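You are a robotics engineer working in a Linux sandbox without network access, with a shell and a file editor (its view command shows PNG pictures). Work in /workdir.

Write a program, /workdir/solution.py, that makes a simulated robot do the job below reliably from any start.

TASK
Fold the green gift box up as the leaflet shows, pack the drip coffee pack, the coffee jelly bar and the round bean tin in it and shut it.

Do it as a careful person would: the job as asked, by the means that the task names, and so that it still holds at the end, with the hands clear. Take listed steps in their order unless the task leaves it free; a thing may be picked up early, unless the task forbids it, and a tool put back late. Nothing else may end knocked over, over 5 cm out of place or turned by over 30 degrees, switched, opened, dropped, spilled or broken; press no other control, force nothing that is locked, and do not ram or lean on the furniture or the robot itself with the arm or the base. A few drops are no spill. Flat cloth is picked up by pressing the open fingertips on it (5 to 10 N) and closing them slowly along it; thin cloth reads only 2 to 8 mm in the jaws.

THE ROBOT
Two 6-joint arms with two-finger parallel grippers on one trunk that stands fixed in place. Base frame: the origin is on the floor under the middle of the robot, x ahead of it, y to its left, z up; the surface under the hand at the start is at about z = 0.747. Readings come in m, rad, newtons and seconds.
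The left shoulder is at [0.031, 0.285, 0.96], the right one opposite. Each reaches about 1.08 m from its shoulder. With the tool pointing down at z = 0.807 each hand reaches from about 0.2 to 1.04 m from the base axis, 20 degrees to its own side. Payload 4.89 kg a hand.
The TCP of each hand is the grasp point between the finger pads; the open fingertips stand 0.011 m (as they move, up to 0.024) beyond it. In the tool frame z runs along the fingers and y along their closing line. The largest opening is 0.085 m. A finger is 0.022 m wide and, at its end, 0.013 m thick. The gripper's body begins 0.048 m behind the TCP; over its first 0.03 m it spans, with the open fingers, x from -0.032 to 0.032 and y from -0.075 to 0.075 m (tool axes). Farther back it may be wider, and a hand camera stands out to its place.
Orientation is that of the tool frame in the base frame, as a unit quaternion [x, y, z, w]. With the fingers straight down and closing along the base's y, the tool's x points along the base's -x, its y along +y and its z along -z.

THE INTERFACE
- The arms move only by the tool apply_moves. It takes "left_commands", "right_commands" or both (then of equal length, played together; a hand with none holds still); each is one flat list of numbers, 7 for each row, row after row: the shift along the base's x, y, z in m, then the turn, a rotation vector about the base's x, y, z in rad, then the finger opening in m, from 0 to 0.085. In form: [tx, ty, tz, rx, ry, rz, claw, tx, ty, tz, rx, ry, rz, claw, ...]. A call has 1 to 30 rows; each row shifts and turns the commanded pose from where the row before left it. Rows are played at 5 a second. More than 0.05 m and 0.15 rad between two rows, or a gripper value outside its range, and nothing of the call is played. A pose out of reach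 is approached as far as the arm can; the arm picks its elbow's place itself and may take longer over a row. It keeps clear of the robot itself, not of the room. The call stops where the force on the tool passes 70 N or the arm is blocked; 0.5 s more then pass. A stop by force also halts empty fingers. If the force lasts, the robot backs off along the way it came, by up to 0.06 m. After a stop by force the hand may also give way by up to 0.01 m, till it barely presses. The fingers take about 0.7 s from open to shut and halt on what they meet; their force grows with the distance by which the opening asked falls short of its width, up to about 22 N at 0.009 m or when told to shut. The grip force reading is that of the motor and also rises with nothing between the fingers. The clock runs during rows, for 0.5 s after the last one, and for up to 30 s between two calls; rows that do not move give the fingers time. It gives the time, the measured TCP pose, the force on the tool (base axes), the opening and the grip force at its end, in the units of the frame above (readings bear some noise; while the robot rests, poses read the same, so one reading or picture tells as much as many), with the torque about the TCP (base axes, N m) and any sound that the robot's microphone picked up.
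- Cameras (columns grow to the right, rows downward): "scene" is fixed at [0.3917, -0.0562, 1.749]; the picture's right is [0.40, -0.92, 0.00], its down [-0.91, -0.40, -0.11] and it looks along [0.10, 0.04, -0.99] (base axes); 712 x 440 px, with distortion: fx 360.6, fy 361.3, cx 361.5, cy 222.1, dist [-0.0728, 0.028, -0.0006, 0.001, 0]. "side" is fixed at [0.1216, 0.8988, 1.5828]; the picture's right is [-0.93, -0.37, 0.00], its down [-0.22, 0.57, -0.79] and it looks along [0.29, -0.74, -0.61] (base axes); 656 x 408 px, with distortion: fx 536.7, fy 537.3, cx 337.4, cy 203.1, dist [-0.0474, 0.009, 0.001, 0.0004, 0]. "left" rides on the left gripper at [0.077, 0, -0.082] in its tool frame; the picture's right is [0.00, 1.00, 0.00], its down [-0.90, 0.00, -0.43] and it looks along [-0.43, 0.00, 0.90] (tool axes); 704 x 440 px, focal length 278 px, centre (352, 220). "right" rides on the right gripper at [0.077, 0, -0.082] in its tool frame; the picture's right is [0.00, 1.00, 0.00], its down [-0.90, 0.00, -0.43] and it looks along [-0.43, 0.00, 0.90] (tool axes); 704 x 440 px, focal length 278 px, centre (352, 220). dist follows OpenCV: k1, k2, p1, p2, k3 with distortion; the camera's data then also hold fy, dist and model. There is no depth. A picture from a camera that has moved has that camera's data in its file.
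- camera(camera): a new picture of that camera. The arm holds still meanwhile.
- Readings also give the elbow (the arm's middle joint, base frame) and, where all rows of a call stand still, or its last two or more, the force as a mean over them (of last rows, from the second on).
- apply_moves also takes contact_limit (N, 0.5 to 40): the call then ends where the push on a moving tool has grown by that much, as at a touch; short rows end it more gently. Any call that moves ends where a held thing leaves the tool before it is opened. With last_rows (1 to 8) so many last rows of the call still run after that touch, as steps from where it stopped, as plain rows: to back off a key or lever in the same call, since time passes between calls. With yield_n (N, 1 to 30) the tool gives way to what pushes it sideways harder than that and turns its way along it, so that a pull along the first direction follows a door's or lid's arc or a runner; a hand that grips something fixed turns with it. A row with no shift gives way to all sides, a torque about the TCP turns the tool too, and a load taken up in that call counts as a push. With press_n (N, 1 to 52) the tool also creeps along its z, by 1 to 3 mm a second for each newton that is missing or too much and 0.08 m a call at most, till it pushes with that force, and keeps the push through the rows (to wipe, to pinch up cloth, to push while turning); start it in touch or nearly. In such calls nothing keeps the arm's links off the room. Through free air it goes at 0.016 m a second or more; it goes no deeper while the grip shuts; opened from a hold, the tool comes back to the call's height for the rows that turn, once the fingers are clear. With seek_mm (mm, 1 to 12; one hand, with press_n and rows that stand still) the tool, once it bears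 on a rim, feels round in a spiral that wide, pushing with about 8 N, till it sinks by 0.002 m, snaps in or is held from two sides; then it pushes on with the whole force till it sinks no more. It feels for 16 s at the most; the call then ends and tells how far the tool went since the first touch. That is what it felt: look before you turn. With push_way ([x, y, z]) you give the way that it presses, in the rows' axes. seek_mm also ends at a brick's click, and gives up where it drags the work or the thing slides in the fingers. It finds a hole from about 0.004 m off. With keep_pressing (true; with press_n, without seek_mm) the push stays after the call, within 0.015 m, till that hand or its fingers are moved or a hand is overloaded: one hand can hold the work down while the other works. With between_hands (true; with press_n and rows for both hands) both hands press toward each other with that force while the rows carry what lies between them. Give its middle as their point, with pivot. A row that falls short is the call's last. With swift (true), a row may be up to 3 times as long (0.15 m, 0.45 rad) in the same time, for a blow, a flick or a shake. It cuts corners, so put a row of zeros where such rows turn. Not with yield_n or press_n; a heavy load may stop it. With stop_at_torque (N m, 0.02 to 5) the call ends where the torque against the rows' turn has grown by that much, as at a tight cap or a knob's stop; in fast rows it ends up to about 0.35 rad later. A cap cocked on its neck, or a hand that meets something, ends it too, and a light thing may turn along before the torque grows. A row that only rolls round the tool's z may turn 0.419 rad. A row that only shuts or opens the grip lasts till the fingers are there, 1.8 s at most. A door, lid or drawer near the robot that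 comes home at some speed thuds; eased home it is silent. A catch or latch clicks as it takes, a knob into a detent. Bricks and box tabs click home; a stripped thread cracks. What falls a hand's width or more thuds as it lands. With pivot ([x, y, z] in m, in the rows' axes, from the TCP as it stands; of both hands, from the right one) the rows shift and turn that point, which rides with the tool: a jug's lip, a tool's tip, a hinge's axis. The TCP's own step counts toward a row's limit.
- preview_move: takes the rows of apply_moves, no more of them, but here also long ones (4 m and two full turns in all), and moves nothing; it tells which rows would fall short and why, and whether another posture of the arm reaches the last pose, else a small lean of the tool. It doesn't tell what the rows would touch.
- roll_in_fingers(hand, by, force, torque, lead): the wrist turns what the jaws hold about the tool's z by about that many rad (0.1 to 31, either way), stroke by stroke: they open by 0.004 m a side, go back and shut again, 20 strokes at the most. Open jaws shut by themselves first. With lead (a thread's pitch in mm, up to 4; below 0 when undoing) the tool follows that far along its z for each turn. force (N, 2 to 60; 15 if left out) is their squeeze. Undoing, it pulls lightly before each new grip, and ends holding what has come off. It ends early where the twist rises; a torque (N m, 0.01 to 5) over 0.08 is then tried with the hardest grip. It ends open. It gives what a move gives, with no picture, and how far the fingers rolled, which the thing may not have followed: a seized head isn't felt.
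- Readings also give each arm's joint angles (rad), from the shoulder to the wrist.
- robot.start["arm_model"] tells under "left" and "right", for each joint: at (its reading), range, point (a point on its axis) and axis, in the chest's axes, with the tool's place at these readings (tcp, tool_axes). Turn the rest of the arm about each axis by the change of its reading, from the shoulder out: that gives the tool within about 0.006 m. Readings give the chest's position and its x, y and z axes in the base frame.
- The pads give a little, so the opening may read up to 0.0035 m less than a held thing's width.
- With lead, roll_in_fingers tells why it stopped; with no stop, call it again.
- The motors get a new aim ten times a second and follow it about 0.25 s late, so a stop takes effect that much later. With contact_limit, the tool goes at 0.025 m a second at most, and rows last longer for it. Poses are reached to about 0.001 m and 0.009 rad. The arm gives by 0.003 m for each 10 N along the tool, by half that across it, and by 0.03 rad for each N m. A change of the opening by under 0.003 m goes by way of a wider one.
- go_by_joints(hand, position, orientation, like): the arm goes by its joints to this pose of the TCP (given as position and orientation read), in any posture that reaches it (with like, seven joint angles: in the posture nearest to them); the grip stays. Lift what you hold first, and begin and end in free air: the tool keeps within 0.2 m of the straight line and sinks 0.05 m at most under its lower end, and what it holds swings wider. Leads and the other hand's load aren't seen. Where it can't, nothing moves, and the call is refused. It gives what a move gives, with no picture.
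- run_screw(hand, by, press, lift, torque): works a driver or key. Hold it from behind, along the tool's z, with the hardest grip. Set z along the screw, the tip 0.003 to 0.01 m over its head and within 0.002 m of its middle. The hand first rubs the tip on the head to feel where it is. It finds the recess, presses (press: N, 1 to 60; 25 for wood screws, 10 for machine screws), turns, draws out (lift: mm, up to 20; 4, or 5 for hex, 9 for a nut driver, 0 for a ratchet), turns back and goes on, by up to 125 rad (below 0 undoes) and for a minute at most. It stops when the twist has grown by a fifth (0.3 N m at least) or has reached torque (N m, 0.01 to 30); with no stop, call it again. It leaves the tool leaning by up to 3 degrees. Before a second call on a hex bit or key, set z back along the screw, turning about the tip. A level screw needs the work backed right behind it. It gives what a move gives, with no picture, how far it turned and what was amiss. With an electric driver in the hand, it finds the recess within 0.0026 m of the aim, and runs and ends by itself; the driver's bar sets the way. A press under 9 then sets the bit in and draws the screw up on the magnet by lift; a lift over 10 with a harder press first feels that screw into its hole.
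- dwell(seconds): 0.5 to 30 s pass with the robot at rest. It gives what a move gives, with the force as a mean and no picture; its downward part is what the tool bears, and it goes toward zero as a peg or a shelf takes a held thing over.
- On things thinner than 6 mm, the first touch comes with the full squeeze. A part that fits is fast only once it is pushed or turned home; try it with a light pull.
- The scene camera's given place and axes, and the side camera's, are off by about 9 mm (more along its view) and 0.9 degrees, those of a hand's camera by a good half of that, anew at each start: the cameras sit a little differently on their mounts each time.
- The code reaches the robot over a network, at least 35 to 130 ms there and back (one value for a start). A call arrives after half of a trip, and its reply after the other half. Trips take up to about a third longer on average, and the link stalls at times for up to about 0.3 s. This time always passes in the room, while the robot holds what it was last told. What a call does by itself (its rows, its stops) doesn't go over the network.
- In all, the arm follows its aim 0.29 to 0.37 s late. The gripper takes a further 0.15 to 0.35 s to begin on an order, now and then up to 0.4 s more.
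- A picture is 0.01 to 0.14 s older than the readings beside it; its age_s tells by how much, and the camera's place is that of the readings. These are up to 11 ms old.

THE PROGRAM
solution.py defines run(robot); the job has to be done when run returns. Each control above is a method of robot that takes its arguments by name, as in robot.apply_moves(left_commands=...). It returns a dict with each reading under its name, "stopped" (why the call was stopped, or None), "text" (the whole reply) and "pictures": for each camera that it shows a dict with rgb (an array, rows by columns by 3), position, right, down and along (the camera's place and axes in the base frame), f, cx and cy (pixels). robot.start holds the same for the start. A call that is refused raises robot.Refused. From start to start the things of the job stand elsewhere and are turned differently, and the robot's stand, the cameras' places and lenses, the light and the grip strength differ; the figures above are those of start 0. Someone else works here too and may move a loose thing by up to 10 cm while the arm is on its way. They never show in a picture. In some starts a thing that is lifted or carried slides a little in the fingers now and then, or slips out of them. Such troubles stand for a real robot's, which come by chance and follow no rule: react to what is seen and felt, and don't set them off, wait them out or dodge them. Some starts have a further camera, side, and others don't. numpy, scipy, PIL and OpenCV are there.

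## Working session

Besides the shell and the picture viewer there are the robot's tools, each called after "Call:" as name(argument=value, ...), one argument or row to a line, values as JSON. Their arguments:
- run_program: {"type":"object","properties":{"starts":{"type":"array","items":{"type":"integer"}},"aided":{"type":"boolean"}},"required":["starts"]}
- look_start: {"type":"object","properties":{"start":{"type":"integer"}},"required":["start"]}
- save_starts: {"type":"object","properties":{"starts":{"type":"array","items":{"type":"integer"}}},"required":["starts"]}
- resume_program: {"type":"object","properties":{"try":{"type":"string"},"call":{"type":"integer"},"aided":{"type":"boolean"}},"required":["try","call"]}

Start 0 reads:
t: 0.0
left_position: [0.5306, 0.1805, 1.074]
left_orientation: [0.0, 1.0, 0.0, 0.0]
left_force: [-0.6, 0.6, 0.2]
left_moment: [0.02, 0.0, 0.01]
left_width: 0.0851
left_grasp_force: 0.1
left_joint angles: [0.215, 0.059, 0.0, 1.688, 1.745, 1.571, 0.215]
left_elbow: [0.0813, 0.4091, 1.3837]
right_position: [0.5945, -0.2194, 0.9879]
right_orientation: [0.0, 1.0, 0.0, 0.0]
right_force: [0.1, -1.0, 0.1]
right_moment: [0.0, 0.01, 0.0]
right_width: 0.0852
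right_grasp_force: 0.0
right_joint angles: [0.122, 0.215, 0.0, 1.735, 1.95, 1.571, 0.122]
right_elbow: [0.1479, -0.4016, 1.3748]
chest position: [0.0003, -0.0002, 0.9601]
chest axes: [[1.0, 0.0, 0.0], [0.0, 1.0, 0.0], [0.0, 0.0, 1.0]]
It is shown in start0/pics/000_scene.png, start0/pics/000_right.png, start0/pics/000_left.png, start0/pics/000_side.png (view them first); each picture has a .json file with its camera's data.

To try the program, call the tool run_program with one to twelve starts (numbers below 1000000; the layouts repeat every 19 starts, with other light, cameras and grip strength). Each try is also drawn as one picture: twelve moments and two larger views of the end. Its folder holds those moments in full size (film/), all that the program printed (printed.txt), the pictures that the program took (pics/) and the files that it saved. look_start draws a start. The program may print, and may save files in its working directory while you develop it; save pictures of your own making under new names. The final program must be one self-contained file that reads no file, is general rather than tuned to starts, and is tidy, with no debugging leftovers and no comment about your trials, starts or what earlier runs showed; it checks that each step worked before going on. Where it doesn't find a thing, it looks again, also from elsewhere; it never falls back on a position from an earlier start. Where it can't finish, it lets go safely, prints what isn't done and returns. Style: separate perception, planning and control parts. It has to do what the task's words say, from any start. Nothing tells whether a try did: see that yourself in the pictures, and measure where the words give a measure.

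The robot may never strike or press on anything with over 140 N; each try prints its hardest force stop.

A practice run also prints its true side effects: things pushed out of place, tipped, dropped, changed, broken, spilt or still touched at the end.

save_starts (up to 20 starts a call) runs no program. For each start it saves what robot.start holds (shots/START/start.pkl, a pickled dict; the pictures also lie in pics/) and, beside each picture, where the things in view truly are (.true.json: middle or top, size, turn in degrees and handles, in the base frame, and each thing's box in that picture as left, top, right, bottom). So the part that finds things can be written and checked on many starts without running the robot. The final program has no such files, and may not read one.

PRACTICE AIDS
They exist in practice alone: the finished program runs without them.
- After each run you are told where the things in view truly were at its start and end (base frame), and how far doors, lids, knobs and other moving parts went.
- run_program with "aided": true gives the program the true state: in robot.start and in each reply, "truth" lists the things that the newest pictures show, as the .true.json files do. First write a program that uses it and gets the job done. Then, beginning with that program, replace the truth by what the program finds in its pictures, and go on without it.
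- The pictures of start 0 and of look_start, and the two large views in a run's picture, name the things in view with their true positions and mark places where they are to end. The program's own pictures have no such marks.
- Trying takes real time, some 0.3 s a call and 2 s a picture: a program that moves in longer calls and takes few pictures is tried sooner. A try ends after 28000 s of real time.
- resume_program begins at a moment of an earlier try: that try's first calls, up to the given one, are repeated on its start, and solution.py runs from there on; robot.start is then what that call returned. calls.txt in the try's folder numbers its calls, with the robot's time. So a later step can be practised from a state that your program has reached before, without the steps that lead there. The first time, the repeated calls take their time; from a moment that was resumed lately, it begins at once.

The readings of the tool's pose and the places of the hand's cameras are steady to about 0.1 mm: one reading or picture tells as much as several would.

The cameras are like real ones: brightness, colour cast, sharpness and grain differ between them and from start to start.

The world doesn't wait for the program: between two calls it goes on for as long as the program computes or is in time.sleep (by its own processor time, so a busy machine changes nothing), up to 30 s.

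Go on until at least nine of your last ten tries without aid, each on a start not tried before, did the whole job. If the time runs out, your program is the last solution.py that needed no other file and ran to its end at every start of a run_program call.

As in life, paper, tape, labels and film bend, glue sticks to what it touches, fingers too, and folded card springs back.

```bash
cd /workdir; ls -laR . | head -50; nproc; free -g; python3 -c "import numpy, scipy, cv2, PIL; print(numpy.__version__, scipy.__version__, cv2.__version__, PIL.__version__)"; python3 --version
```

```text
.:
total 16
drwxr-xr-x  4 agent agent 4096 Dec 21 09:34 .
drwxr-xr-x 22 root  root  4096 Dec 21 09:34 ..
drwxr-xr-x  2 agent agent 4096 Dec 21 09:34 pics
drwxr-xr-x  3 agent agent 4096 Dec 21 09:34 start0

./pics:
total 8
drwxr-xr-x 2 agent agent 4096 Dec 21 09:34 .
drwxr-xr-x 4 agent agent 4096 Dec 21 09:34 ..

./start0:
total 12
drwxr-xr-x 3 agent agent 4096 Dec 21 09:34 .
drwxr-xr-x 4 agent agent 4096 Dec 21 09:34 ..
drwxr-xr-x 2 agent agent 4096 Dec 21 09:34 pics

./start0/pics:
total 1644
drwxr-xr-x 2 agent agent   4096 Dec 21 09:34 .
drwxr-xr-x 3 agent agent   4096 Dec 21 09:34 ..
-rw-r--r-- 1 agent agent    196 Jan  1  1970 000_left.json
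-rw-r--r-- 1 agent agent 407719 Jan  1  1970 000_left.png
-rw-r--r-- 1 agent agent    197 Jan  1  1970 000_right.json
-rw-r--r-- 1 agent agent 393900 Jan  1  1970 000_right.png
-rw-r--r-- 1 agent agent    273 Jan  1  1970 000_scene.json
-rw-r--r-- 1 agent agent 447153 Jan  1  1970 000_scene.png
-rw-r--r-- 1 agent agent    274 Jan  1  1970 000_side.json
-rw-r--r-- 1 agent agent 397671 Jan  1  1970 000_side.png
2
               total        used        free      shared  buff/cache   available
Mem:               3           0           3           0           0           3
Swap:              0           0           0
2.3.5 1.16.1 4.12.0 12.3.0
Python 3.13.15
```

View /workdir/start0/pics/000_scene.png

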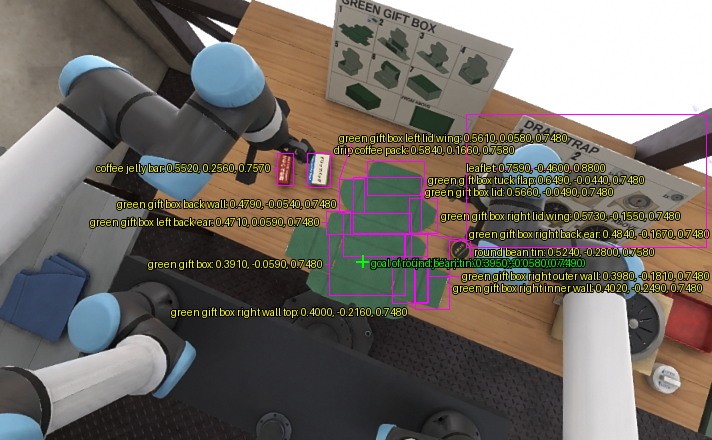

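View /workdir/start0/pics/000_right.png

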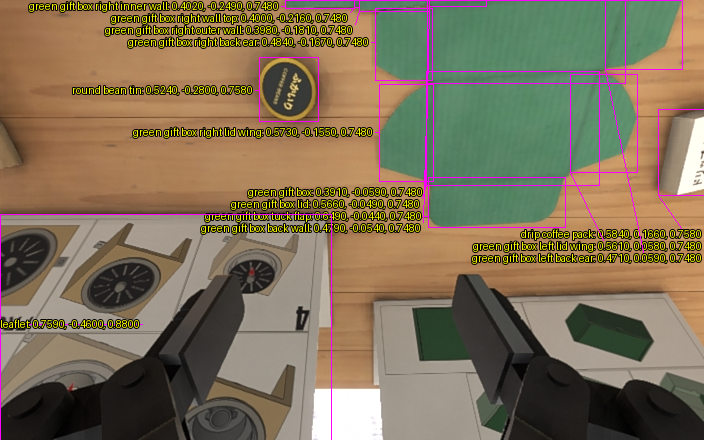

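View /workdir/start0/pics/000_left.png

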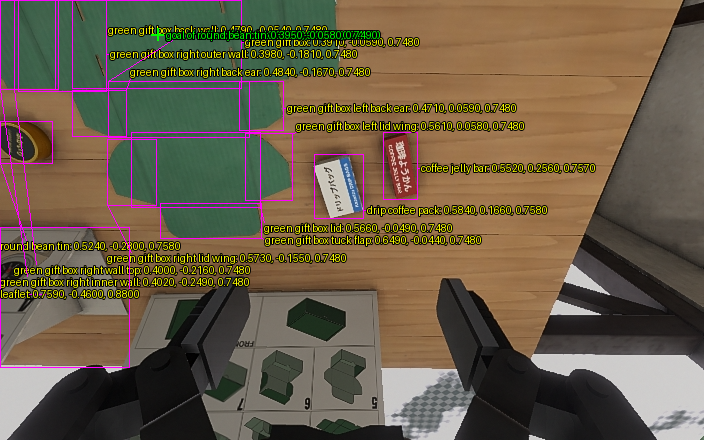

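View /workdir/start0/pics/000_side.png

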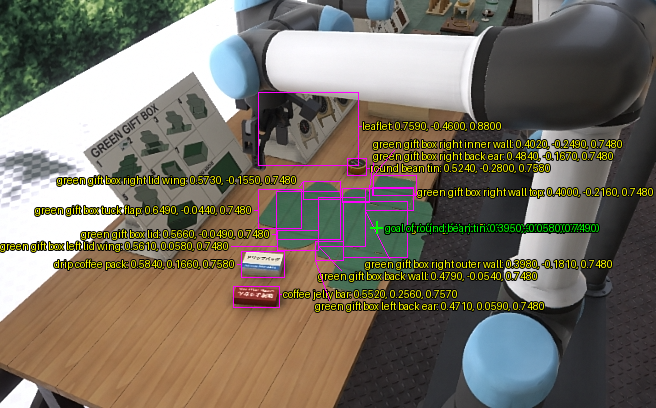

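Call:
save_starts(
  starts=[0,1,2,3,4,5,6,7,8,9,10,11,12,13,14,15,16,17,18],
)

```text
shots/0: start.pkl, pics/000_scene.true.json, pics/000_right.true.json, pics/000_left.true.json, pics/000_side.true.json
shots/1: start.pkl, pics/000_scene.true.json, pics/000_right.true.json, pics/000_left.true.json, pics/000_side.true.json
shots/2: start.pkl, pics/000_scene.true.json, pics/000_right.true.json, pics/000_left.true.json, pics/000_side.true.json
shots/3: start.pkl, pics/000_scene.true.json, pics/000_right.true.json, pics/000_left.true.json, pics/000_side.true.json
shots/4: start.pkl, pics/000_scene.true.json, pics/000_right.true.json, pics/000_left.true.json, pics/000_side.true.json
shots/5: start.pkl, pics/000_scene.true.json, pics/000_right.true.json, pics/000_left.true.json, pics/000_side.true.json
shots/6: start.pkl, pics/000_scene.true.json, pics/000_right.true.json, pics/000_left.true.json, pics/000_side.true.json
shots/7: start.pkl, pics/000_scene.true.json, pics/000_right.true.json, pics/000_left.true.json, pics/000_side.true.json
shots/8: start.pkl, pics/000_scene.true.json, pics/000_right.true.json, pics/000_left.true.json, pics/000_side.true.json
shots/9: start.pkl, pics/000_scene.true.json, pics/000_right.true.json, pics/000_left.true.json, pics/000_side.true.json
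shots/10: start.pkl, pics/000_scene.true.json, pics/000_right.true.json, pics/000_left.true.json, pics/000_side.true.json
shots/11: start.pkl, pics/000_scene.true.json, pics/000_right.true.json, pics/000_left.true.json, pics/000_side.true.json
shots/12: start.pkl, pics/000_scene.true.json, pics/000_right.true.json, pics/000_left.true.json, pics/000_side.true.json
shots/13: start.pkl, pics/000_scene.true.json, pics/000_right.true.json, pics/000_left.true.json, pics/000_side.true.json
shots/14: start.pkl, pics/000_scene.true.json, pics/000_right.true.json, pics/000_left.true.json, pics/000_side.true.json
shots/15: start.pkl, pics/000_scene.true.json, pics/000_right.true.json, pics/000_left.true.json, pics/000_side.true.json
shots/16: start.pkl, pics/000_scene.true.json, pics/000_right.true.json, pics/000_left.true.json, pics/000_side.true.json
shots/17: start.pkl, pics/000_scene.true.json, pics/000_right.true.json, pics/000_left.true.json, pics/000_side.true.json
shots/18: start.pkl, pics/000_scene.true.json, pics/000_right.true.json, pics/000_left.true.json, pics/000_side.true.json
```

```bash
cd /workdir; cat start0/pics/*.json; ls -R shots | head -40
```

```text
{"position": [0.4542, 0.1807, 1.1554], "right": [-0.0018, 1.0, -0.0003], "down": [0.9027, 0.0018, 0.4303], "along": [0.4303, 0.0005, -0.9027], "f": 278.0, "cx": 352.0, "cy": 220.0, "age_s": 0.127}{"position": [0.5172, -0.2195, 1.0692], "right": [-0.0017, 1.0, -0.0004], "down": [0.9027, 0.0017, 0.4303], "along": [0.4303, 0.0003, -0.9027], "f": 278.0, "cx": 352.0, "cy": 220.0, "age_s": 0.124}{"position": [0.3917, -0.0562, 1.749], "right": [0.3974, -0.9176, 0.0], "down": [-0.912, -0.395, -0.1109], "along": [0.1017, 0.0441, -0.9938], "f": 360.6, "cx": 361.5, "cy": 222.1, "fy": 361.3, "dist": [-0.0728, 0.028, -0.0006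, 0.001, 0], "model": "radial", "age_s": 0.104}{"position": [0.1216, 0.8988, 1.5828], "right": [-0.931, -0.3651, 0.0], "down": [-0.2222, 0.5664, -0.7936], "along": [0.2898, -0.7388, -0.6084], "f": 536.7, "cx": 337.4, "cy": 203.1, "fy": 537.3, "dist": [-0.0474, 0.009, 0.001, 0.0004, 0], "model": "radial", "age_s": 0.137}shots:
0
1
10
11
12
13
14
15
16
17
18
2
3
4
5
6
7
8
9

shots/0:
pics
start.pkl

shots/0/pics:
000_left.json
000_left.png
000_left.true.json
000_right.json
000_right.png
000_right.true.json
000_scene.json
000_scene.png
000_scene.true.json
000_side.json
000_side.png
000_side.true.json

shots/1:
```

```bash
cd /workdir; python3 -c "
import json,pickle
for c in ['scene','left','right','side']:
    d=json.load(open(f'shots/0/pics/000_{c}.true.json'))
    print(c,type(d))
    for t in (d if isinstance(d,list) else d.items()): print('  ',t)
s=pickle.load(open('shots/0/start.pkl','rb'))
for k,v in s.items():
    if k!='pictures': print(k,v)
for k,v in s['pictures'].items(): print(k,{a:(b if a!='rgb' else b.shape) for a,b in v.items()})
"
```

```text
scene <class 'dict'>
   ('time_s', 0.0)
   ('things', [{'name': 'green gift box', 'centre': [0.391, -0.059, 0.748], 'size': [0.181, 0.112, 0.002], 'yaw': -87.0, 'tilt': 0, 'foot_top_z': [0.747, 0.749], 'box': [329, 234, 405, 295]}, {'name': 'drip coffee pack', 'centre': [0.584, 0.166, 0.758], 'size': [0.085, 0.052, 0.022], 'yaw': -165.0, 'tilt': 0, 'foot_top_z': [0.747, 0.769], 'box': [307, 153, 330, 187]}, {'name': 'green gift box inside', 'top': [0.395, -0.058, 0.749], 'size': [0.142, 0.086], 'yaw': -87.0}, {'name': 'coffee jelly bar', 'centre': [0.552, 0.256, 0.757], 'size': [0.09, 0.032, 0.02], 'yaw': 16.0, 'tilt': 0, 'foot_top_z': [0.747, 0.767], 'box': [277, 153, 293, 185]}, {'name': 'round bean tin', 'centre':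 [0.524, -0.28, 0.758], 'size': [0.055, 0.055, 0.022], 'yaw': -25.0, 'tilt': 0, 'foot_top_z': [0.747, 0.769], 'box': [449, 240, 470, 261]}, {'name': 'green gift box right lid wing', 'centre': [0.573, -0.155, 0.748], 'handles': [[0.586, -0.178, 0.748]], 'moves': 'turns', 'axis': [-1.0, -0.06, 0.0], 'pivot': [0.57, -0.131, 0.748], 'now': 0.0, 'shut_open': [90.0, 0.0], 'box': [409, 198, 437, 233]}, {'name': 'green gift box right back ear', 'centre': [0.484, -0.167, 0.748], 'handles': [[0.481, -0.186, 0.748]], 'moves': 'turns', 'axis': [-1.0, -0.06, 0.0], 'pivot': [0.485, -0.142, 0.748], 'now': 0.0, 'shut_open': [90.0, 0.0], 'box': [404, 234, 427, 261]}, {'name': 'green gift box lid', 'centre': [0.566, -0.049, 0.748], 'moves': 'turns', 'axis': [0.06, -1.0, 0.0], 'pivot': [0.511, -0.052, 0.748], 'now': -0.0, 'shut_open': [90.0, 0.0], 'box': [353, 177, 421, 233]}, {'name': 'green gift box tuck flap', 'centre': [0.649, -0.044, 0.748], 'handles': [[0.671, -0.043, 0.748]], 'moves': 'turns', 'axis': [0.06, -1.0, 0.0], 'pivot': [0.621, -0.045, 0.748], 'now': -0.0, 'shut_open': [90.0, 0.0], 'box': [367, 161, 424, 195]}, {'name': 'green gift box right wall top', 'centre': [0.4, -0.216, 0.748], 'moves': 'turns', 'axis': [-1.0, -0.06, 0.0], 'pivot': [0.4, -0.213, 0.748], 'now': 0.0, 'shut_open': [90.0, 0.0], 'box': [414, 264, 428, 302]}, {'name': 'green gift box right inner wall', 'centre': [0.402, -0.249, 0.748], 'handles': [[0.404, -0.273, 0.748]], 'moves': 'turns', 'axis': [-1.0, -0.06, 0.0], 'pivot': [0.401, -0.218, 0.748], 'now': 0.0, 'shut_open': [90.0, 0.0], 'box': [415, 265, 449, 309]}, {'name': 'green gift box right outer wall', 'centre': [0.398, -0.181, 0.748], 'moves': 'turns', 'axis': [-1.0, -0.06, 0.0], 'pivot': [0.397, -0.149, 0.748], 'now': -0.0, 'shut_open': [90.0, 0.0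], 'box': [392, 256, 427, 303]}, {'name': 'green gift box back wall', 'centre': [0.479, -0.054, 0.748], 'moves': 'turns', 'axis': [0.06, -1.0, 0.0], 'pivot': [0.447, -0.055, 0.748], 'now': -0.0, 'shut_open': [90.0, 0.0], 'box': [343, 213, 411, 256]}, {'name': 'leaflet', 'centre': [0.759, -0.46, 0.88], 'size': [0.42, 0.193, 0.265], 'yaw': -90.0, 'tilt': 0, 'foot_top_z': [0.747, 1.012], 'box': [466, 114, 706, 247]}, {'name': 'green gift box left lid wing', 'centre': [0.561, 0.058, 0.748], 'handles': [[0.57, 0.082, 0.748]], 'moves': 'turns', 'axis': [1.0, 0.06, 0.0], 'pivot': [0.56, 0.034, 0.748], 'now': 0.0, 'shut_open': [90.0, 0.0], 'box': [339, 179, 364, 213]}, {'name': 'green gift box left back ear', 'centre': [0.471, 0.059, 0.748], 'handles': [[0.466, 0.078, 0.748]], 'moves': 'turns', 'axis': [1.0, 0.06, 0.0], 'pivot': [0.475, 0.035, 0.748], 'now': 0.0, 'shut_open': [90.0, 0.0], 'box': [326, 211, 350, 234]}])
left <class 'dict'>
   ('time_s', 0.0)
   ('things', [{'name': 'green gift box', 'centre': [0.391, -0.059, 0.748], 'size': [0.181, 0.112, 0.002], 'yaw': -87.0, 'tilt': 0, 'foot_top_z': [0.747, 0.749], 'box': [72, 0, 241, 88]}, {'name': 'drip coffee pack', 'centre': [0.584, 0.166, 0.758], 'size': [0.085, 0.052, 0.022], 'yaw': -165.0, 'tilt': 0, 'foot_top_z': [0.747, 0.769], 'box': [314, 154, 363, 218]}, {'name': 'green gift box inside', 'top': [0.395, -0.058, 0.749], 'size': [0.142, 0.086], 'yaw': -87.0}, {'name': 'coffee jelly bar', 'centre': [0.552, 0.256, 0.757], 'size': [0.09, 0.032, 0.02], 'yaw': 16.0, 'tilt': 0, 'foot_top_z': [0.747, 0.767], 'box': [383, 132, 417, 199]}, {'name': 'round bean tin', 'centre': [0.524, -0.28, 0.758], 'size': [0.055, 0.055, 0.022], 'yaw': -25.0, 'tilt': 0, 'foot_top_z': [0.747, 0.769], 'box': [0, 121, 52, 163]}, {'name': 'green gift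 box right lid wing', 'centre': [0.573, -0.155, 0.748], 'handles': [[0.586, -0.178, 0.748]], 'moves': 'turns', 'axis': [-1.0, -0.06, 0.0], 'pivot': [0.57, -0.131, 0.748], 'now': 0.0, 'shut_open': [90.0, 0.0], 'box': [107, 139, 156, 205]}, {'name': 'green gift box right back ear', 'centre': [0.484, -0.167, 0.748], 'handles': [[0.481, -0.186, 0.748]], 'moves': 'turns', 'axis': [-1.0, -0.06, 0.0], 'pivot': [0.485, -0.142, 0.748], 'now': 0.0, 'shut_open': [90.0, 0.0], 'box': [72, 90, 126, 136]}, {'name': 'green gift box lid', 'centre': [0.566, -0.049, 0.748], 'moves': 'turns', 'axis': [0.06, -1.0, 0.0], 'pivot': [0.511, -0.052, 0.748], 'now': -0.0, 'shut_open': [90.0, 0.0], 'box': [131, 132, 260, 207]}, {'name': 'green gift box tuck flap', 'centre': [0.649, -0.044, 0.748], 'handles': [[0.671, -0.043, 0.748]], 'moves': 'turns', 'axis': [0.06, -1.0, 0.0], 'pivot': [0.621, -0.045, 0.748], 'now': -0.0, 'shut_open': [90.0, 0.0], 'box': [160, 203, 261, 238]}, {'name': 'green gift box right wall top', 'centre': [0.4, -0.216, 0.748], 'moves': 'turns', 'axis': [-1.0, -0.06, 0.0], 'pivot': [0.4, -0.213, 0.748], 'now': 0.0, 'shut_open': [90.0, 0.0], 'box': [14, 0, 58, 89]}, {'name': 'green gift box right inner wall', 'centre': [0.402, -0.249, 0.748], 'handles': [[0.404, -0.273, 0.748]], 'moves': 'turns', 'axis': [-1.0, -0.06, 0.0], 'pivot': [0.401, -0.218, 0.748], 'now': 0.0, 'shut_open': [90.0, 0.0], 'box': [0, 0, 55, 89]}, {'name': 'green gift box right outer wall', 'centre': [0.398, -0.181, 0.748], 'moves': 'turns', 'axis': [-1.0, -0.06, 0.0], 'pivot': [0.397, -0.149, 0.748], 'now': -0.0, 'shut_open': [90.0, 0.0], 'box': [18, 0, 106, 91]}, {'name': 'green gift box back wall', 'centre': [0.479, -0.054, 0.748], 'moves': 'turns', 'axis': [0.06, -1.0, 0.0], 'pivot': [0.447, -0.055, 0.748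], 'now': -0.0, 'shut_open': [90.0, 0.0], 'box': [108, 81, 249, 137]}, {'name': 'leaflet', 'centre': [0.759, -0.46, 0.88], 'size': [0.42, 0.193, 0.265], 'yaw': -90.0, 'tilt': 0, 'foot_top_z': [0.747, 1.012], 'box': [0, 227, 129, 367]}, {'name': 'green gift box left lid wing', 'centre': [0.561, 0.058, 0.748], 'handles': [[0.57, 0.082, 0.748]], 'moves': 'turns', 'axis': [1.0, 0.06, 0.0], 'pivot': [0.56, 0.034, 0.748], 'now': 0.0, 'shut_open': [90.0, 0.0], 'box': [245, 133, 292, 200]}, {'name': 'green gift box left back ear', 'centre': [0.471, 0.059, 0.748], 'handles': [[0.466, 0.078, 0.748]], 'moves': 'turns', 'axis': [1.0, 0.06, 0.0], 'pivot': [0.475, 0.035, 0.748], 'now': 0.0, 'shut_open': [90.0, 0.0], 'box': [239, 81, 283, 130]}])
right <class 'dict'>
   ('time_s', 0.0)
   ('things', [{'name': 'green gift box', 'centre': [0.391, -0.059, 0.748], 'size': [0.181, 0.112, 0.002], 'yaw': -87.0, 'tilt': 0, 'foot_top_z': [0.747, 0.749], 'box': [429, 0, 486, 6]}, {'name': 'drip coffee pack', 'centre': [0.584, 0.166, 0.758], 'size': [0.085, 0.052, 0.022], 'yaw': -165.0, 'tilt': 0, 'foot_top_z': [0.747, 0.769], 'box': [658, 109, 704, 195]}, {'name': 'green gift box inside', 'top': [0.395, -0.058, 0.749], 'size': [0.142, 0.086], 'yaw': -87.0}, {'name': 'coffee jelly bar', 'centre': [0.552, 0.256, 0.757], 'size': [0.09, 0.032, 0.02], 'yaw': 16.0, 'tilt': 0, 'foot_top_z': [0.747, 0.767]}, {'name': 'round bean tin', 'centre': [0.524, -0.28, 0.758], 'size': [0.055, 0.055, 0.022], 'yaw': -25.0, 'tilt': 0, 'foot_top_z': [0.747, 0.769], 'box': [259, 57, 318, 121]}, {'name': 'green gift box right lid wing', 'centre': [0.573, -0.155, 0.748], 'handles': [[0.586, -0.178, 0.748]], 'moves': 'turns', 'axis': [-1.0, -0.06, 0.0], 'pivot': [0.57, -0.131, 0.748], 'now': 0.0, 'shut_open': [90.0, 0.0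], 'box': [379, 84, 433, 181]}, {'name': 'green gift box right back ear', 'centre': [0.484, -0.167, 0.748], 'handles': [[0.481, -0.186, 0.748]], 'moves': 'turns', 'axis': [-1.0, -0.06, 0.0], 'pivot': [0.485, -0.142, 0.748], 'now': 0.0, 'shut_open': [90.0, 0.0], 'box': [375, 8, 432, 80]}, {'name': 'green gift box lid', 'centre': [0.566, -0.049, 0.748], 'moves': 'turns', 'axis': [0.06, -1.0, 0.0], 'pivot': [0.511, -0.052, 0.748], 'now': -0.0, 'shut_open': [90.0, 0.0], 'box': [426, 71, 599, 185]}, {'name': 'green gift box tuck flap', 'centre': [0.649, -0.044, 0.748], 'handles': [[0.671, -0.043, 0.748]], 'moves': 'turns', 'axis': [0.06, -1.0, 0.0], 'pivot': [0.621, -0.045, 0.748], 'now': -0.0, 'shut_open': [90.0, 0.0], 'box': [428, 177, 565, 227]}, {'name': 'green gift box right wall top', 'centre': [0.4, -0.216, 0.748], 'moves': 'turns', 'axis': [-1.0, -0.06, 0.0], 'pivot': [0.4, -0.213, 0.748], 'now': 0.0, 'shut_open': [90.0, 0.0], 'box': [354, 0, 359, 7]}, {'name': 'green gift box right inner wall', 'centre': [0.402, -0.249, 0.748], 'handles': [[0.404, -0.273, 0.748]], 'moves': 'turns', 'axis': [-1.0, -0.06, 0.0], 'pivot': [0.401, -0.218, 0.748], 'now': 0.0, 'shut_open': [90.0, 0.0], 'box': [285, 0, 354, 8]}, {'name': 'green gift box right outer wall', 'centre': [0.398, -0.181, 0.748], 'moves': 'turns', 'axis': [-1.0, -0.06, 0.0], 'pivot': [0.397, -0.149, 0.748], 'now': -0.0, 'shut_open': [90.0, 0.0], 'box': [359, 0, 429, 11]}, {'name': 'green gift box back wall', 'centre': [0.479, -0.054, 0.748], 'moves': 'turns', 'axis': [0.06, -1.0, 0.0], 'pivot': [0.447, -0.055, 0.748], 'now': -0.0, 'shut_open': [90.0, 0.0], 'box': [427, 0, 625, 83]}, {'name': 'leaflet', 'centre': [0.759, -0.46, 0.88], 'size': [0.42, 0.193, 0.265], 'yaw': -90.0, 'tilt': 0, 'foot_top_z': [0.747, 1.012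], 'box': [0, 214, 331, 440]}, {'name': 'green gift box left lid wing', 'centre': [0.561, 0.058, 0.748], 'handles': [[0.57, 0.082, 0.748]], 'moves': 'turns', 'axis': [1.0, 0.06, 0.0], 'pivot': [0.56, 0.034, 0.748], 'now': 0.0, 'shut_open': [90.0, 0.0], 'box': [570, 74, 637, 172]}, {'name': 'green gift box left back ear', 'centre': [0.471, 0.059, 0.748], 'handles': [[0.466, 0.078, 0.748]], 'moves': 'turns', 'axis': [1.0, 0.06, 0.0], 'pivot': [0.475, 0.035, 0.748], 'now': 0.0, 'shut_open': [90.0, 0.0], 'box': [605, 0, 682, 69]}])
side <class 'dict'>
   ('time_s', 0.0)
   ('things', [{'name': 'green gift box', 'centre': [0.391, -0.059, 0.748], 'size': [0.181, 0.112, 0.002], 'yaw': -87.0, 'tilt': 0, 'foot_top_z': [0.747, 0.749], 'box': [343, 201, 407, 257]}, {'name': 'drip coffee pack', 'centre': [0.584, 0.166, 0.758], 'size': [0.085, 0.052, 0.022], 'yaw': -165.0, 'tilt': 0, 'foot_top_z': [0.747, 0.769], 'box': [241, 251, 284, 277]}, {'name': 'green gift box inside', 'top': [0.395, -0.058, 0.749], 'size': [0.142, 0.086], 'yaw': -87.0}, {'name': 'coffee jelly bar', 'centre': [0.552, 0.256, 0.757], 'size': [0.09, 0.032, 0.02], 'yaw': 16.0, 'tilt': 0, 'foot_top_z': [0.747, 0.767], 'box': [233, 286, 279, 307]}, {'name': 'round bean tin', 'centre': [0.524, -0.28, 0.758], 'size': [0.055, 0.055, 0.022], 'yaw': -25.0, 'tilt': 0, 'foot_top_z': [0.747, 0.769], 'box': [347, 158, 366, 175]}, {'name': 'green gift box right lid wing', 'centre': [0.573, -0.155, 0.748], 'handles': [[0.586, -0.178, 0.748]], 'moves': 'turns', 'axis': [-1.0, -0.06, 0.0], 'pivot': [0.57, -0.131, 0.748], 'now': 0.0, 'shut_open': [90.0, 0.0], 'box': [303, 181, 340, 199]}, {'name': 'green gift box right back ear', 'centre': [0.484, -0.167, 0.748], 'handles': [[0.481, -0.186, 0.748]], 'moves': 'turns', 'axis': [-1.0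, -0.06, 0.0], 'pivot': [0.485, -0.142, 0.748], 'now': 0.0, 'shut_open': [90.0, 0.0], 'box': [342, 188, 369, 202]}, {'name': 'green gift box lid', 'centre': [0.566, -0.049, 0.748], 'moves': 'turns', 'axis': [0.06, -1.0, 0.0], 'pivot': [0.511, -0.052, 0.748], 'now': -0.0, 'shut_open': [90.0, 0.0], 'box': [276, 191, 340, 239]}, {'name': 'green gift box tuck flap', 'centre': [0.649, -0.044, 0.748], 'handles': [[0.671, -0.043, 0.748]], 'moves': 'turns', 'axis': [0.06, -1.0, 0.0], 'pivot': [0.621, -0.045, 0.748], 'now': -0.0, 'shut_open': [90.0, 0.0], 'box': [258, 189, 301, 228]}, {'name': 'green gift box right wall top', 'centre': [0.4, -0.216, 0.748], 'moves': 'turns', 'axis': [-1.0, -0.06, 0.0], 'pivot': [0.4, -0.213, 0.748], 'now': 0.0, 'shut_open': [90.0, 0.0], 'box': [372, 187, 413, 195]}, {'name': 'green gift box right inner wall', 'centre': [0.402, -0.249, 0.748], 'handles': [[0.404, -0.273, 0.748]], 'moves': 'turns', 'axis': [-1.0, -0.06, 0.0], 'pivot': [0.401, -0.218, 0.748], 'now': 0.0, 'shut_open': [90.0, 0.0], 'box': [373, 175, 416, 195]}, {'name': 'green gift box right outer wall', 'centre': [0.398, -0.181, 0.748], 'moves': 'turns', 'axis': [-1.0, -0.06, 0.0], 'pivot': [0.397, -0.149, 0.748], 'now': -0.0, 'shut_open': [90.0, 0.0], 'box': [365, 188, 413, 210]}, {'name': 'green gift box back wall', 'centre': [0.479, -0.054, 0.748], 'moves': 'turns', 'axis': [0.06, -1.0, 0.0], 'pivot': [0.447, -0.055, 0.748], 'now': -0.0, 'shut_open': [90.0, 0.0], 'box': [318, 197, 365, 246]}, {'name': 'leaflet', 'centre': [0.759, -0.46, 0.88], 'size': [0.42, 0.193, 0.265], 'yaw': -90.0, 'tilt': 0, 'foot_top_z': [0.747, 1.012], 'box': [258, 92, 358, 165]}, {'name': 'green gift box left lid wing', 'centre': [0.561, 0.058, 0.748], 'handles': [[0.57, 0.082, 0.748]], 'moves': 'turns',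 'axis': [1.0, 0.06, 0.0], 'pivot': [0.56, 0.034, 0.748], 'now': 0.0, 'shut_open': [90.0, 0.0], 'box': [277, 230, 318, 250]}, {'name': 'green gift box left back ear', 'centre': [0.471, 0.059, 0.748], 'handles': [[0.466, 0.078, 0.748]], 'moves': 'turns', 'axis': [1.0, 0.06, 0.0], 'pivot': [0.475, 0.035, 0.748], 'now': 0.0, 'shut_open': [90.0, 0.0], 'box': [315, 241, 343, 260]}])
stopped None
text t: 0.0
left_position: [0.5306, 0.1805, 1.074]
left_orientation: [0.0, 1.0, 0.0, 0.0]
left_force: [-0.6, 0.6, 0.2]
left_moment: [0.02, 0.0, 0.01]
left_width: 0.0851
left_grasp_force: 0.1
left_joint angles: [0.215, 0.059, 0.0, 1.688, 1.745, 1.571, 0.215]
left_elbow: [0.0813, 0.4091, 1.3837]
right_position: [0.5945, -0.2194, 0.9879]
right_orientation: [0.0, 1.0, 0.0, 0.0]
right_force: [0.1, -1.0, 0.1]
right_moment: [0.0, 0.01, 0.0]
right_width: 0.0852
right_grasp_force: 0.0
right_joint angles: [0.122, 0.215, 0.0, 1.735, 1.95, 1.571, 0.122]
right_elbow: [0.1479, -0.4016, 1.3748]
chest position: [0.0003, -0.0002, 0.9601]
chest axes: [[1.0, 0.0, 0.0], [0.0, 1.0, 0.0], [0.0, 0.0, 1.0]]
t 0.0
left_position [0.5306, 0.1805, 1.074]
left_orientation [0.0, 1.0, 0.0, 0.0]
left_force [-0.6, 0.6, 0.2]
left_moment [0.02, 0.0, 0.01]
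left_width 0.0851
left_grasp_force 0.1
left_joint angles [0.215, 0.059, 0.0, 1.688, 1.745, 1.571, 0.215]
left_elbow [0.0813, 0.4091, 1.3837]
right_position [0.5945, -0.2194, 0.9879]
right_orientation [0.0, 1.0, 0.0, 0.0]
right_force [0.1, -1.0, 0.1]
right_moment [0.0, 0.01, 0.0]
right_width 0.0852
right_grasp_force 0.0
right_joint angles [0.122, 0.215, 0.0, 1.735, 1.95, 1.571, 0.122]
right_elbow [0.1479, -0.4016, 1.3748]
chest position [0.0003, -0.0002, 0.9601]
chest axes [[1.0, 0.0, 0.0], [0.0, 1.0, 0.0], [0.0, 0.0, 1.0]]
arm_model {'left': {'at': [0.21415, 0.05847, 0.0, 1.68756, 1.74603, 1.57062, 0.21415], 'range': [[-2.96706, 2.96706], [-1.65806, 1.95477], [0.0, 0.0], [0.03491, 2.86234], [-1.15192, 4.76475], [-2.96706, 2.96706], [-3.05433, 3.05433]], 'point': [[0.06, 0.42, 0.0], [0.0307, 0.2852, 0.0], [0.0307, 0.2852, 0.0], [0.0828, 0.4079, 0.4243], [0.46, 0.3258, 0.3559], [0.433, 0.2017, 0.3559], [0.5307, 0.1805, 0.2559]], 'axis': [[0.0, 0.0, -1.0], [0.2125, 0.9772, 0.0], [0.0, 0.0, 0.0], [0.2125, 0.9772, 0.0], [-0.2125, -0.9772, 0.0], [0.9772, -0.2125, 0.0], [0.0, 0.0001, 1.0]], 'slides': [False, False, False, False, False, False, False], 'tcp': [0.5307, 0.1805, 0.1139], 'tool_axes': [[-1.0, 0.0001, 0.0], [0.0001, 1.0, -0.0001], [0.0, -0.0001, -1.0]]}, 'right': {'at': [0.122, 0.2152, 0.0, 1.73486, 1.95006, 1.5708, 0.12182], 'range': [[-2.96706, 2.96706], [-1.65806, 1.95477], [0.0, 0.0], [0.03491, 2.86234], [-1.15192, 4.76475], [-2.96706, 2.96706], [-3.05433, 3.05433]], 'point': [[0.06, -0.42, 0.0], [0.0432, -0.283, 0.0], [0.0432, -0.283, 0.0], [0.1492, -0.402, 0.4152], [0.5107, -0.3577, 0.2701], [0.4952, -0.2317, 0.2701], [0.5945, -0.2195, 0.1701]], 'axis': [[0.0, 0.0, 1.0], [-0.1216, 0.9926, 0.0], [0.0, 0.0, 0.0], [-0.1216, 0.9926, 0.0], [0.1216, -0.9926, 0.0], [-0.9926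, -0.1216, 0.0], [0.0, 0.0, -1.0]], 'slides': [False, False, False, False, False, False, False], 'tcp': [0.5945, -0.2195, 0.028], 'tool_axes': [[-1.0, 0.0, 0.0], [0.0, 1.0, 0.0], [0.0, 0.0, -1.0]]}}
scene {'position': array([ 0.3917, -0.0562,  1.749 ]), 'right': array([ 0.3974, -0.9176,  0.    ]), 'down': array([-0.912 , -0.395 , -0.1109]), 'along': array([ 0.1017,  0.0441, -0.9938]), 'f': 360.6, 'cx': 361.5, 'cy': 222.1, 'fy': 361.3, 'dist': array([-0.0728,  0.028 , -0.0006,  0.001 ,  0.    ]), 'model': 'radial', 'age_s': 0.104, 'rgb': (440, 712, 3)}
right {'position': array([ 0.5172, -0.2195,  1.0692]), 'right': array([-1.7e-03,  1.0e+00, -4.0e-04]), 'down': array([0.9027, 0.0017, 0.4303]), 'along': array([ 4.303e-01,  3.000e-04, -9.027e-01]), 'f': 278.0, 'cx': 352.0, 'cy': 220.0, 'age_s': 0.124, 'rgb': (440, 704, 3)}
left {'position': array([0.4542, 0.1807, 1.1554]), 'right': array([-1.8e-03,  1.0e+00, -3.0e-04]), 'down': array([0.9027, 0.0018, 0.4303]), 'along': array([ 4.303e-01,  5.000e-04, -9.027e-01]), 'f': 278.0, 'cx': 352.0, 'cy': 220.0, 'age_s': 0.127, 'rgb': (440, 704, 3)}
side {'position': array([0.1216, 0.8988, 1.5828]), 'right': array([-0.931 , -0.3651,  0.    ]), 'down': array([-0.2222,  0.5664, -0.7936]), 'along': array([ 0.2898, -0.7388, -0.6084]), 'f': 536.7, 'cx': 337.4, 'cy': 203.1, 'fy': 537.3, 'dist': array([-0.0474,  0.009 ,  0.001 ,  0.0004,  0.    ]), 'model': 'radial', 'age_s': 0.137, 'rgb': (408, 656, 3)}
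```

View /workdir/shots/0/pics/000_scene.png

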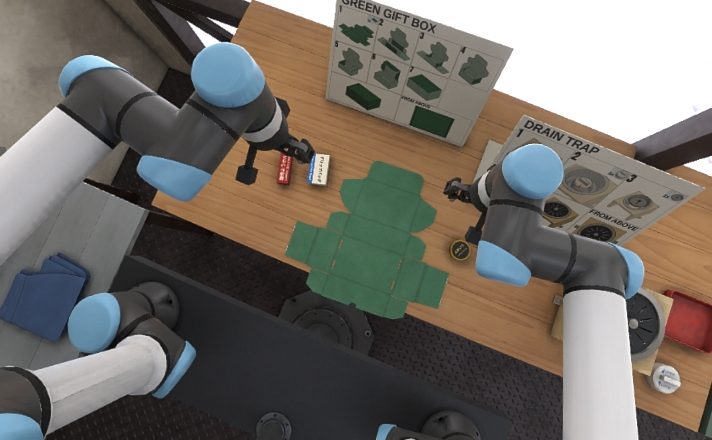

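```bash
cd /workdir; mkdir -p dev; cat > dev/sum.py <<'E'
import json,pickle,numpy as np,os
from PIL import Image
ims=[]
for s in range(19):
    th={}
    for c in ['scene','left','right','side']:
        p=f'shots/{s}/pics/000_{c}.true.json'
        if os.path.exists(p):
            for t in json.load(open(p))['things']: th[t['name']]=t
    st=pickle.load(open(f'shots/{s}/start.pkl','rb'))
    b=th['green gift box']
    print(s,'box',b['centre'],b['size'],b['yaw'],'in',th['green gift box inside']['size'],'side' in st['pictures'],'chest',st['chest position'])
    print('    ',' | '.join(f"{n[:12]} {t['centre']} {t['size']} {t['yaw']}" for n,t in th.items() if 'gift box' not in n))
    ims.append(st['pictures']['scene']['rgb'])
print([i.shape for i in ims])
for k in range(0,19,6):
    W=Image.new('RGB',(712*2,440*3))
    for j,i in enumerate(ims[k:k+6]): W.paste(Image.fromarray(i),((j%2)*712,(j//2)*440))
    W.save(f'dev/scenes{k//6}.png')
E
python3 dev/sum.py
```

```text
0 box [0.391, -0.059, 0.748] [0.181, 0.112, 0.002] -87.0 in [0.142, 0.086] True chest [0.0003, -0.0002, 0.9601]
     drip coffee  [0.584, 0.166, 0.758] [0.085, 0.052, 0.022] -165.0 | coffee jelly [0.552, 0.256, 0.757] [0.09, 0.032, 0.02] 16.0 | round bean t [0.524, -0.28, 0.758] [0.055, 0.055, 0.022] -25.0 | leaflet [0.759, -0.46, 0.88] [0.42, 0.193, 0.265] -90.0
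1 box [0.687, -0.023, 0.748] [0.181, 0.112, 0.002] -108.0 in [0.142, 0.086] True chest [0.0001, 0.0001, 0.9601]
     drip coffee  [0.653, 0.31, 0.758] [0.085, 0.052, 0.022] 94.0 | coffee jelly [0.779, 0.296, 0.757] [0.09, 0.032, 0.02] -14.0 | round bean t [0.582, -0.368, 0.758] [0.055, 0.055, 0.022] -103.0
2 box [0.577, 0.059, 0.748] [0.181, 0.112, 0.002] -86.0 in [0.142, 0.086] True chest [-0.0003, 0.0001, 0.9601]
     drip coffee  [0.732, 0.291, 0.758] [0.085, 0.052, 0.022] 34.0 | coffee jelly [0.576, 0.313, 0.758] [0.09, 0.032, 0.02] 148.0 | round bean t [0.675, -0.263, 0.758] [0.055, 0.055, 0.022] 147.0
3 box [0.642, 0.098, 0.748] [0.181, 0.112, 0.002] -72.0 in [0.142, 0.086] True chest [-0.0001, 0.0001, 0.96]
     drip coffee  [0.875, 0.339, 0.758] [0.085, 0.052, 0.022] 31.0 | coffee jelly [0.854, 0.203, 0.759] [0.09, 0.032, 0.02] 39.0 | round bean t [0.691, -0.2, 0.758] [0.055, 0.055, 0.022] 104.0
4 box [0.591, 0.075, 0.748] [0.181, 0.112, 0.002] -53.0 in [0.142, 0.086] True chest [-0.0001, -0.0001, 0.9601]
     drip coffee  [0.657, 0.33, 0.759] [0.085, 0.052, 0.022] -118.0 | coffee jelly [0.762, 0.303, 0.759] [0.09, 0.032, 0.02] -56.0 | round bean t [0.691, -0.338, 0.758] [0.055, 0.055, 0.022] 154.0 | leaflet [0.909, -0.41, 0.88] [0.42, 0.193, 0.265] -90.0
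5 box [0.719, 0.025, 0.748] [0.181, 0.112, 0.002] 125.0 in [0.142, 0.086] True chest [0.0001, 0.0001, 0.9599]
     drip coffee  [0.633, 0.453, 0.758] [0.085, 0.052, 0.022] 66.0 | coffee jelly [0.96, 0.32, 0.757] [0.09, 0.032, 0.02] -126.0 | round bean t [0.655, -0.379, 0.758] [0.055, 0.055, 0.022] 170.0
6 box [0.684, 0.066, 0.748] [0.181, 0.112, 0.002] -46.0 in [0.142, 0.086] True chest [-0.0, 0.0001, 0.9599]
     drip coffee  [0.8, 0.398, 0.758] [0.085, 0.052, 0.022] -82.0 | coffee jelly [0.888, 0.399, 0.757] [0.09, 0.032, 0.02] -110.0 | round bean t [0.766, -0.199, 0.758] [0.055, 0.055, 0.022] 126.0
7 box [0.696, 0.031, 0.748] [0.181, 0.112, 0.002] -69.0 in [0.142, 0.086] True chest [0.0, -0.0, 0.96]
     drip coffee  [0.672, 0.372, 0.758] [0.085, 0.052, 0.022] 31.0 | coffee jelly [0.81, 0.257, 0.757] [0.09, 0.032, 0.02] 35.0 | round bean t [0.635, -0.395, 0.758] [0.055, 0.055, 0.022] -12.0
8 box [0.707, 0.159, 0.748] [0.181, 0.112, 0.002] -61.0 in [0.142, 0.086] True chest [0.0001, 0.0001, 0.9598]
     drip coffee  [0.71, 0.468, 0.758] [0.085, 0.052, 0.022] -36.0 | coffee jelly [0.882, 0.33, 0.759] [0.09, 0.032, 0.02] -61.0 | round bean t [0.702, -0.23, 0.758] [0.055, 0.055, 0.022] -28.0
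9 box [0.751, -0.028, 0.748] [0.181, 0.112, 0.002] -83.0 in [0.142, 0.086] True chest [0.0, 0.0, 0.9599]
     drip coffee  [0.823, 0.254, 0.758] [0.085, 0.052, 0.022] -75.0 | coffee jelly [0.685, 0.322, 0.757] [0.09, 0.032, 0.02] 58.0 | round bean t [0.788, -0.318, 0.758] [0.055, 0.055, 0.022] 115.0
10 box [0.677, -0.052, 0.748] [0.181, 0.112, 0.002] -98.0 in [0.142, 0.086] True chest [0.0001, 0.0002, 0.9601]
     drip coffee  [0.665, 0.262, 0.758] [0.085, 0.052, 0.022] 97.0 | coffee jelly [0.722, 0.346, 0.757] [0.09, 0.032, 0.02] -180.0 | round bean t [0.62, -0.37, 0.758] [0.055, 0.055, 0.022] -73.0
11 box [0.502, 0.049, 0.748] [0.181, 0.112, 0.002] -98.0 in [0.142, 0.086] True chest [-0.0001, -0.0, 0.9598]
     drip coffee  [0.675, 0.519, 0.758] [0.085, 0.052, 0.022] 150.0 | coffee jelly [0.648, 0.375, 0.757] [0.09, 0.032, 0.02] -29.0 | round bean t [0.498, -0.275, 0.758] [0.055, 0.055, 0.022] -62.0
12 box [0.662, 0.08, 0.748] [0.181, 0.112, 0.002] -96.0 in [0.142, 0.086] True chest [0.0002, 0.0001, 0.9601]
     drip coffee  [0.75, 0.351, 0.758] [0.085, 0.052, 0.022] -55.0 | coffee jelly [0.854, 0.253, 0.757] [0.09, 0.032, 0.02] 98.0 | round bean t [0.706, -0.396, 0.758] [0.055, 0.055, 0.022] 154.0
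13 box [0.715, 0.079, 0.748] [0.181, 0.112, 0.002] -129.0 in [0.142, 0.086] True chest [0.0002, 0.0001, 0.9599]
     drip coffee  [0.646, 0.267, 0.758] [0.085, 0.052, 0.022] -55.0 | coffee jelly [0.861, 0.333, 0.757] [0.09, 0.032, 0.02] -118.0 | round bean t [0.728, -0.373, 0.758] [0.055, 0.055, 0.022] -95.0
14 box [0.748, -0.01, 0.748] [0.181, 0.112, 0.002] -36.0 in [0.142, 0.086] True chest [-0.0002, 0.0001, 0.9601]
     drip coffee  [0.669, 0.207, 0.758] [0.085, 0.052, 0.022] 22.0 | coffee jelly [0.822, 0.326, 0.757] [0.09, 0.032, 0.02] -119.0 | round bean t [0.707, -0.296, 0.758] [0.055, 0.055, 0.022] -104.0
15 box [0.583, 0.046, 0.748] [0.181, 0.112, 0.002] -78.0 in [0.142, 0.086] True chest [0.0, 0.0001, 0.96]
     drip coffee  [0.548, 0.461, 0.758] [0.085, 0.052, 0.022] -125.0 | coffee jelly [0.465, 0.262, 0.757] [0.09, 0.032, 0.02] -102.0 | round bean t [0.531, -0.242, 0.758] [0.055, 0.055, 0.022] 24.0
16 box [0.596, 0.024, 0.748] [0.181, 0.112, 0.002] -112.0 in [0.142, 0.086] True chest [-0.0001, -0.0001, 0.9601]
     drip coffee  [0.554, 0.315, 0.758] [0.085, 0.052, 0.022] -90.0 | coffee jelly [0.682, 0.266, 0.758] [0.09, 0.032, 0.02] -71.0 | round bean t [0.526, -0.252, 0.758] [0.055, 0.055, 0.022] -167.0
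17 box [0.613, 0.08, 0.748] [0.181, 0.112, 0.002] -75.0 in [0.142, 0.086] True chest [-0.0002, -0.0002, 0.9599]
     drip coffee  [0.589, 0.318, 0.76] [0.085, 0.052, 0.022] -12.0 | coffee jelly [0.783, 0.147, 0.759] [0.09, 0.032, 0.02] -175.0 | round bean t [0.597, -0.225, 0.758] [0.055, 0.055, 0.022] 21.0
18 box [0.549, 0.042, 0.748] [0.181, 0.112, 0.002] -149.0 in [0.142, 0.086] True chest [-0.0, -0.0, 0.9601]
     drip coffee  [0.638, 0.279, 0.758] [0.085, 0.052, 0.022] 162.0 | coffee jelly [0.491, 0.367, 0.757] [0.09, 0.032, 0.02] 136.0 | round bean t [0.6, -0.309, 0.758] [0.055, 0.055, 0.022] 116.0
[(440, 712, 3), (440, 712, 3), (440, 712, 3), (440, 712, 3), (440, 712, 3), (440, 712, 3), (440, 712, 3), (440, 712, 3), (440, 712, 3), (440, 712, 3), (440, 712, 3), (440, 712, 3), (440, 712, 3), (440, 712, 3), (440, 712, 3), (440, 712, 3), (440, 712, 3), (440, 712, 3), (440, 712, 3)]
```

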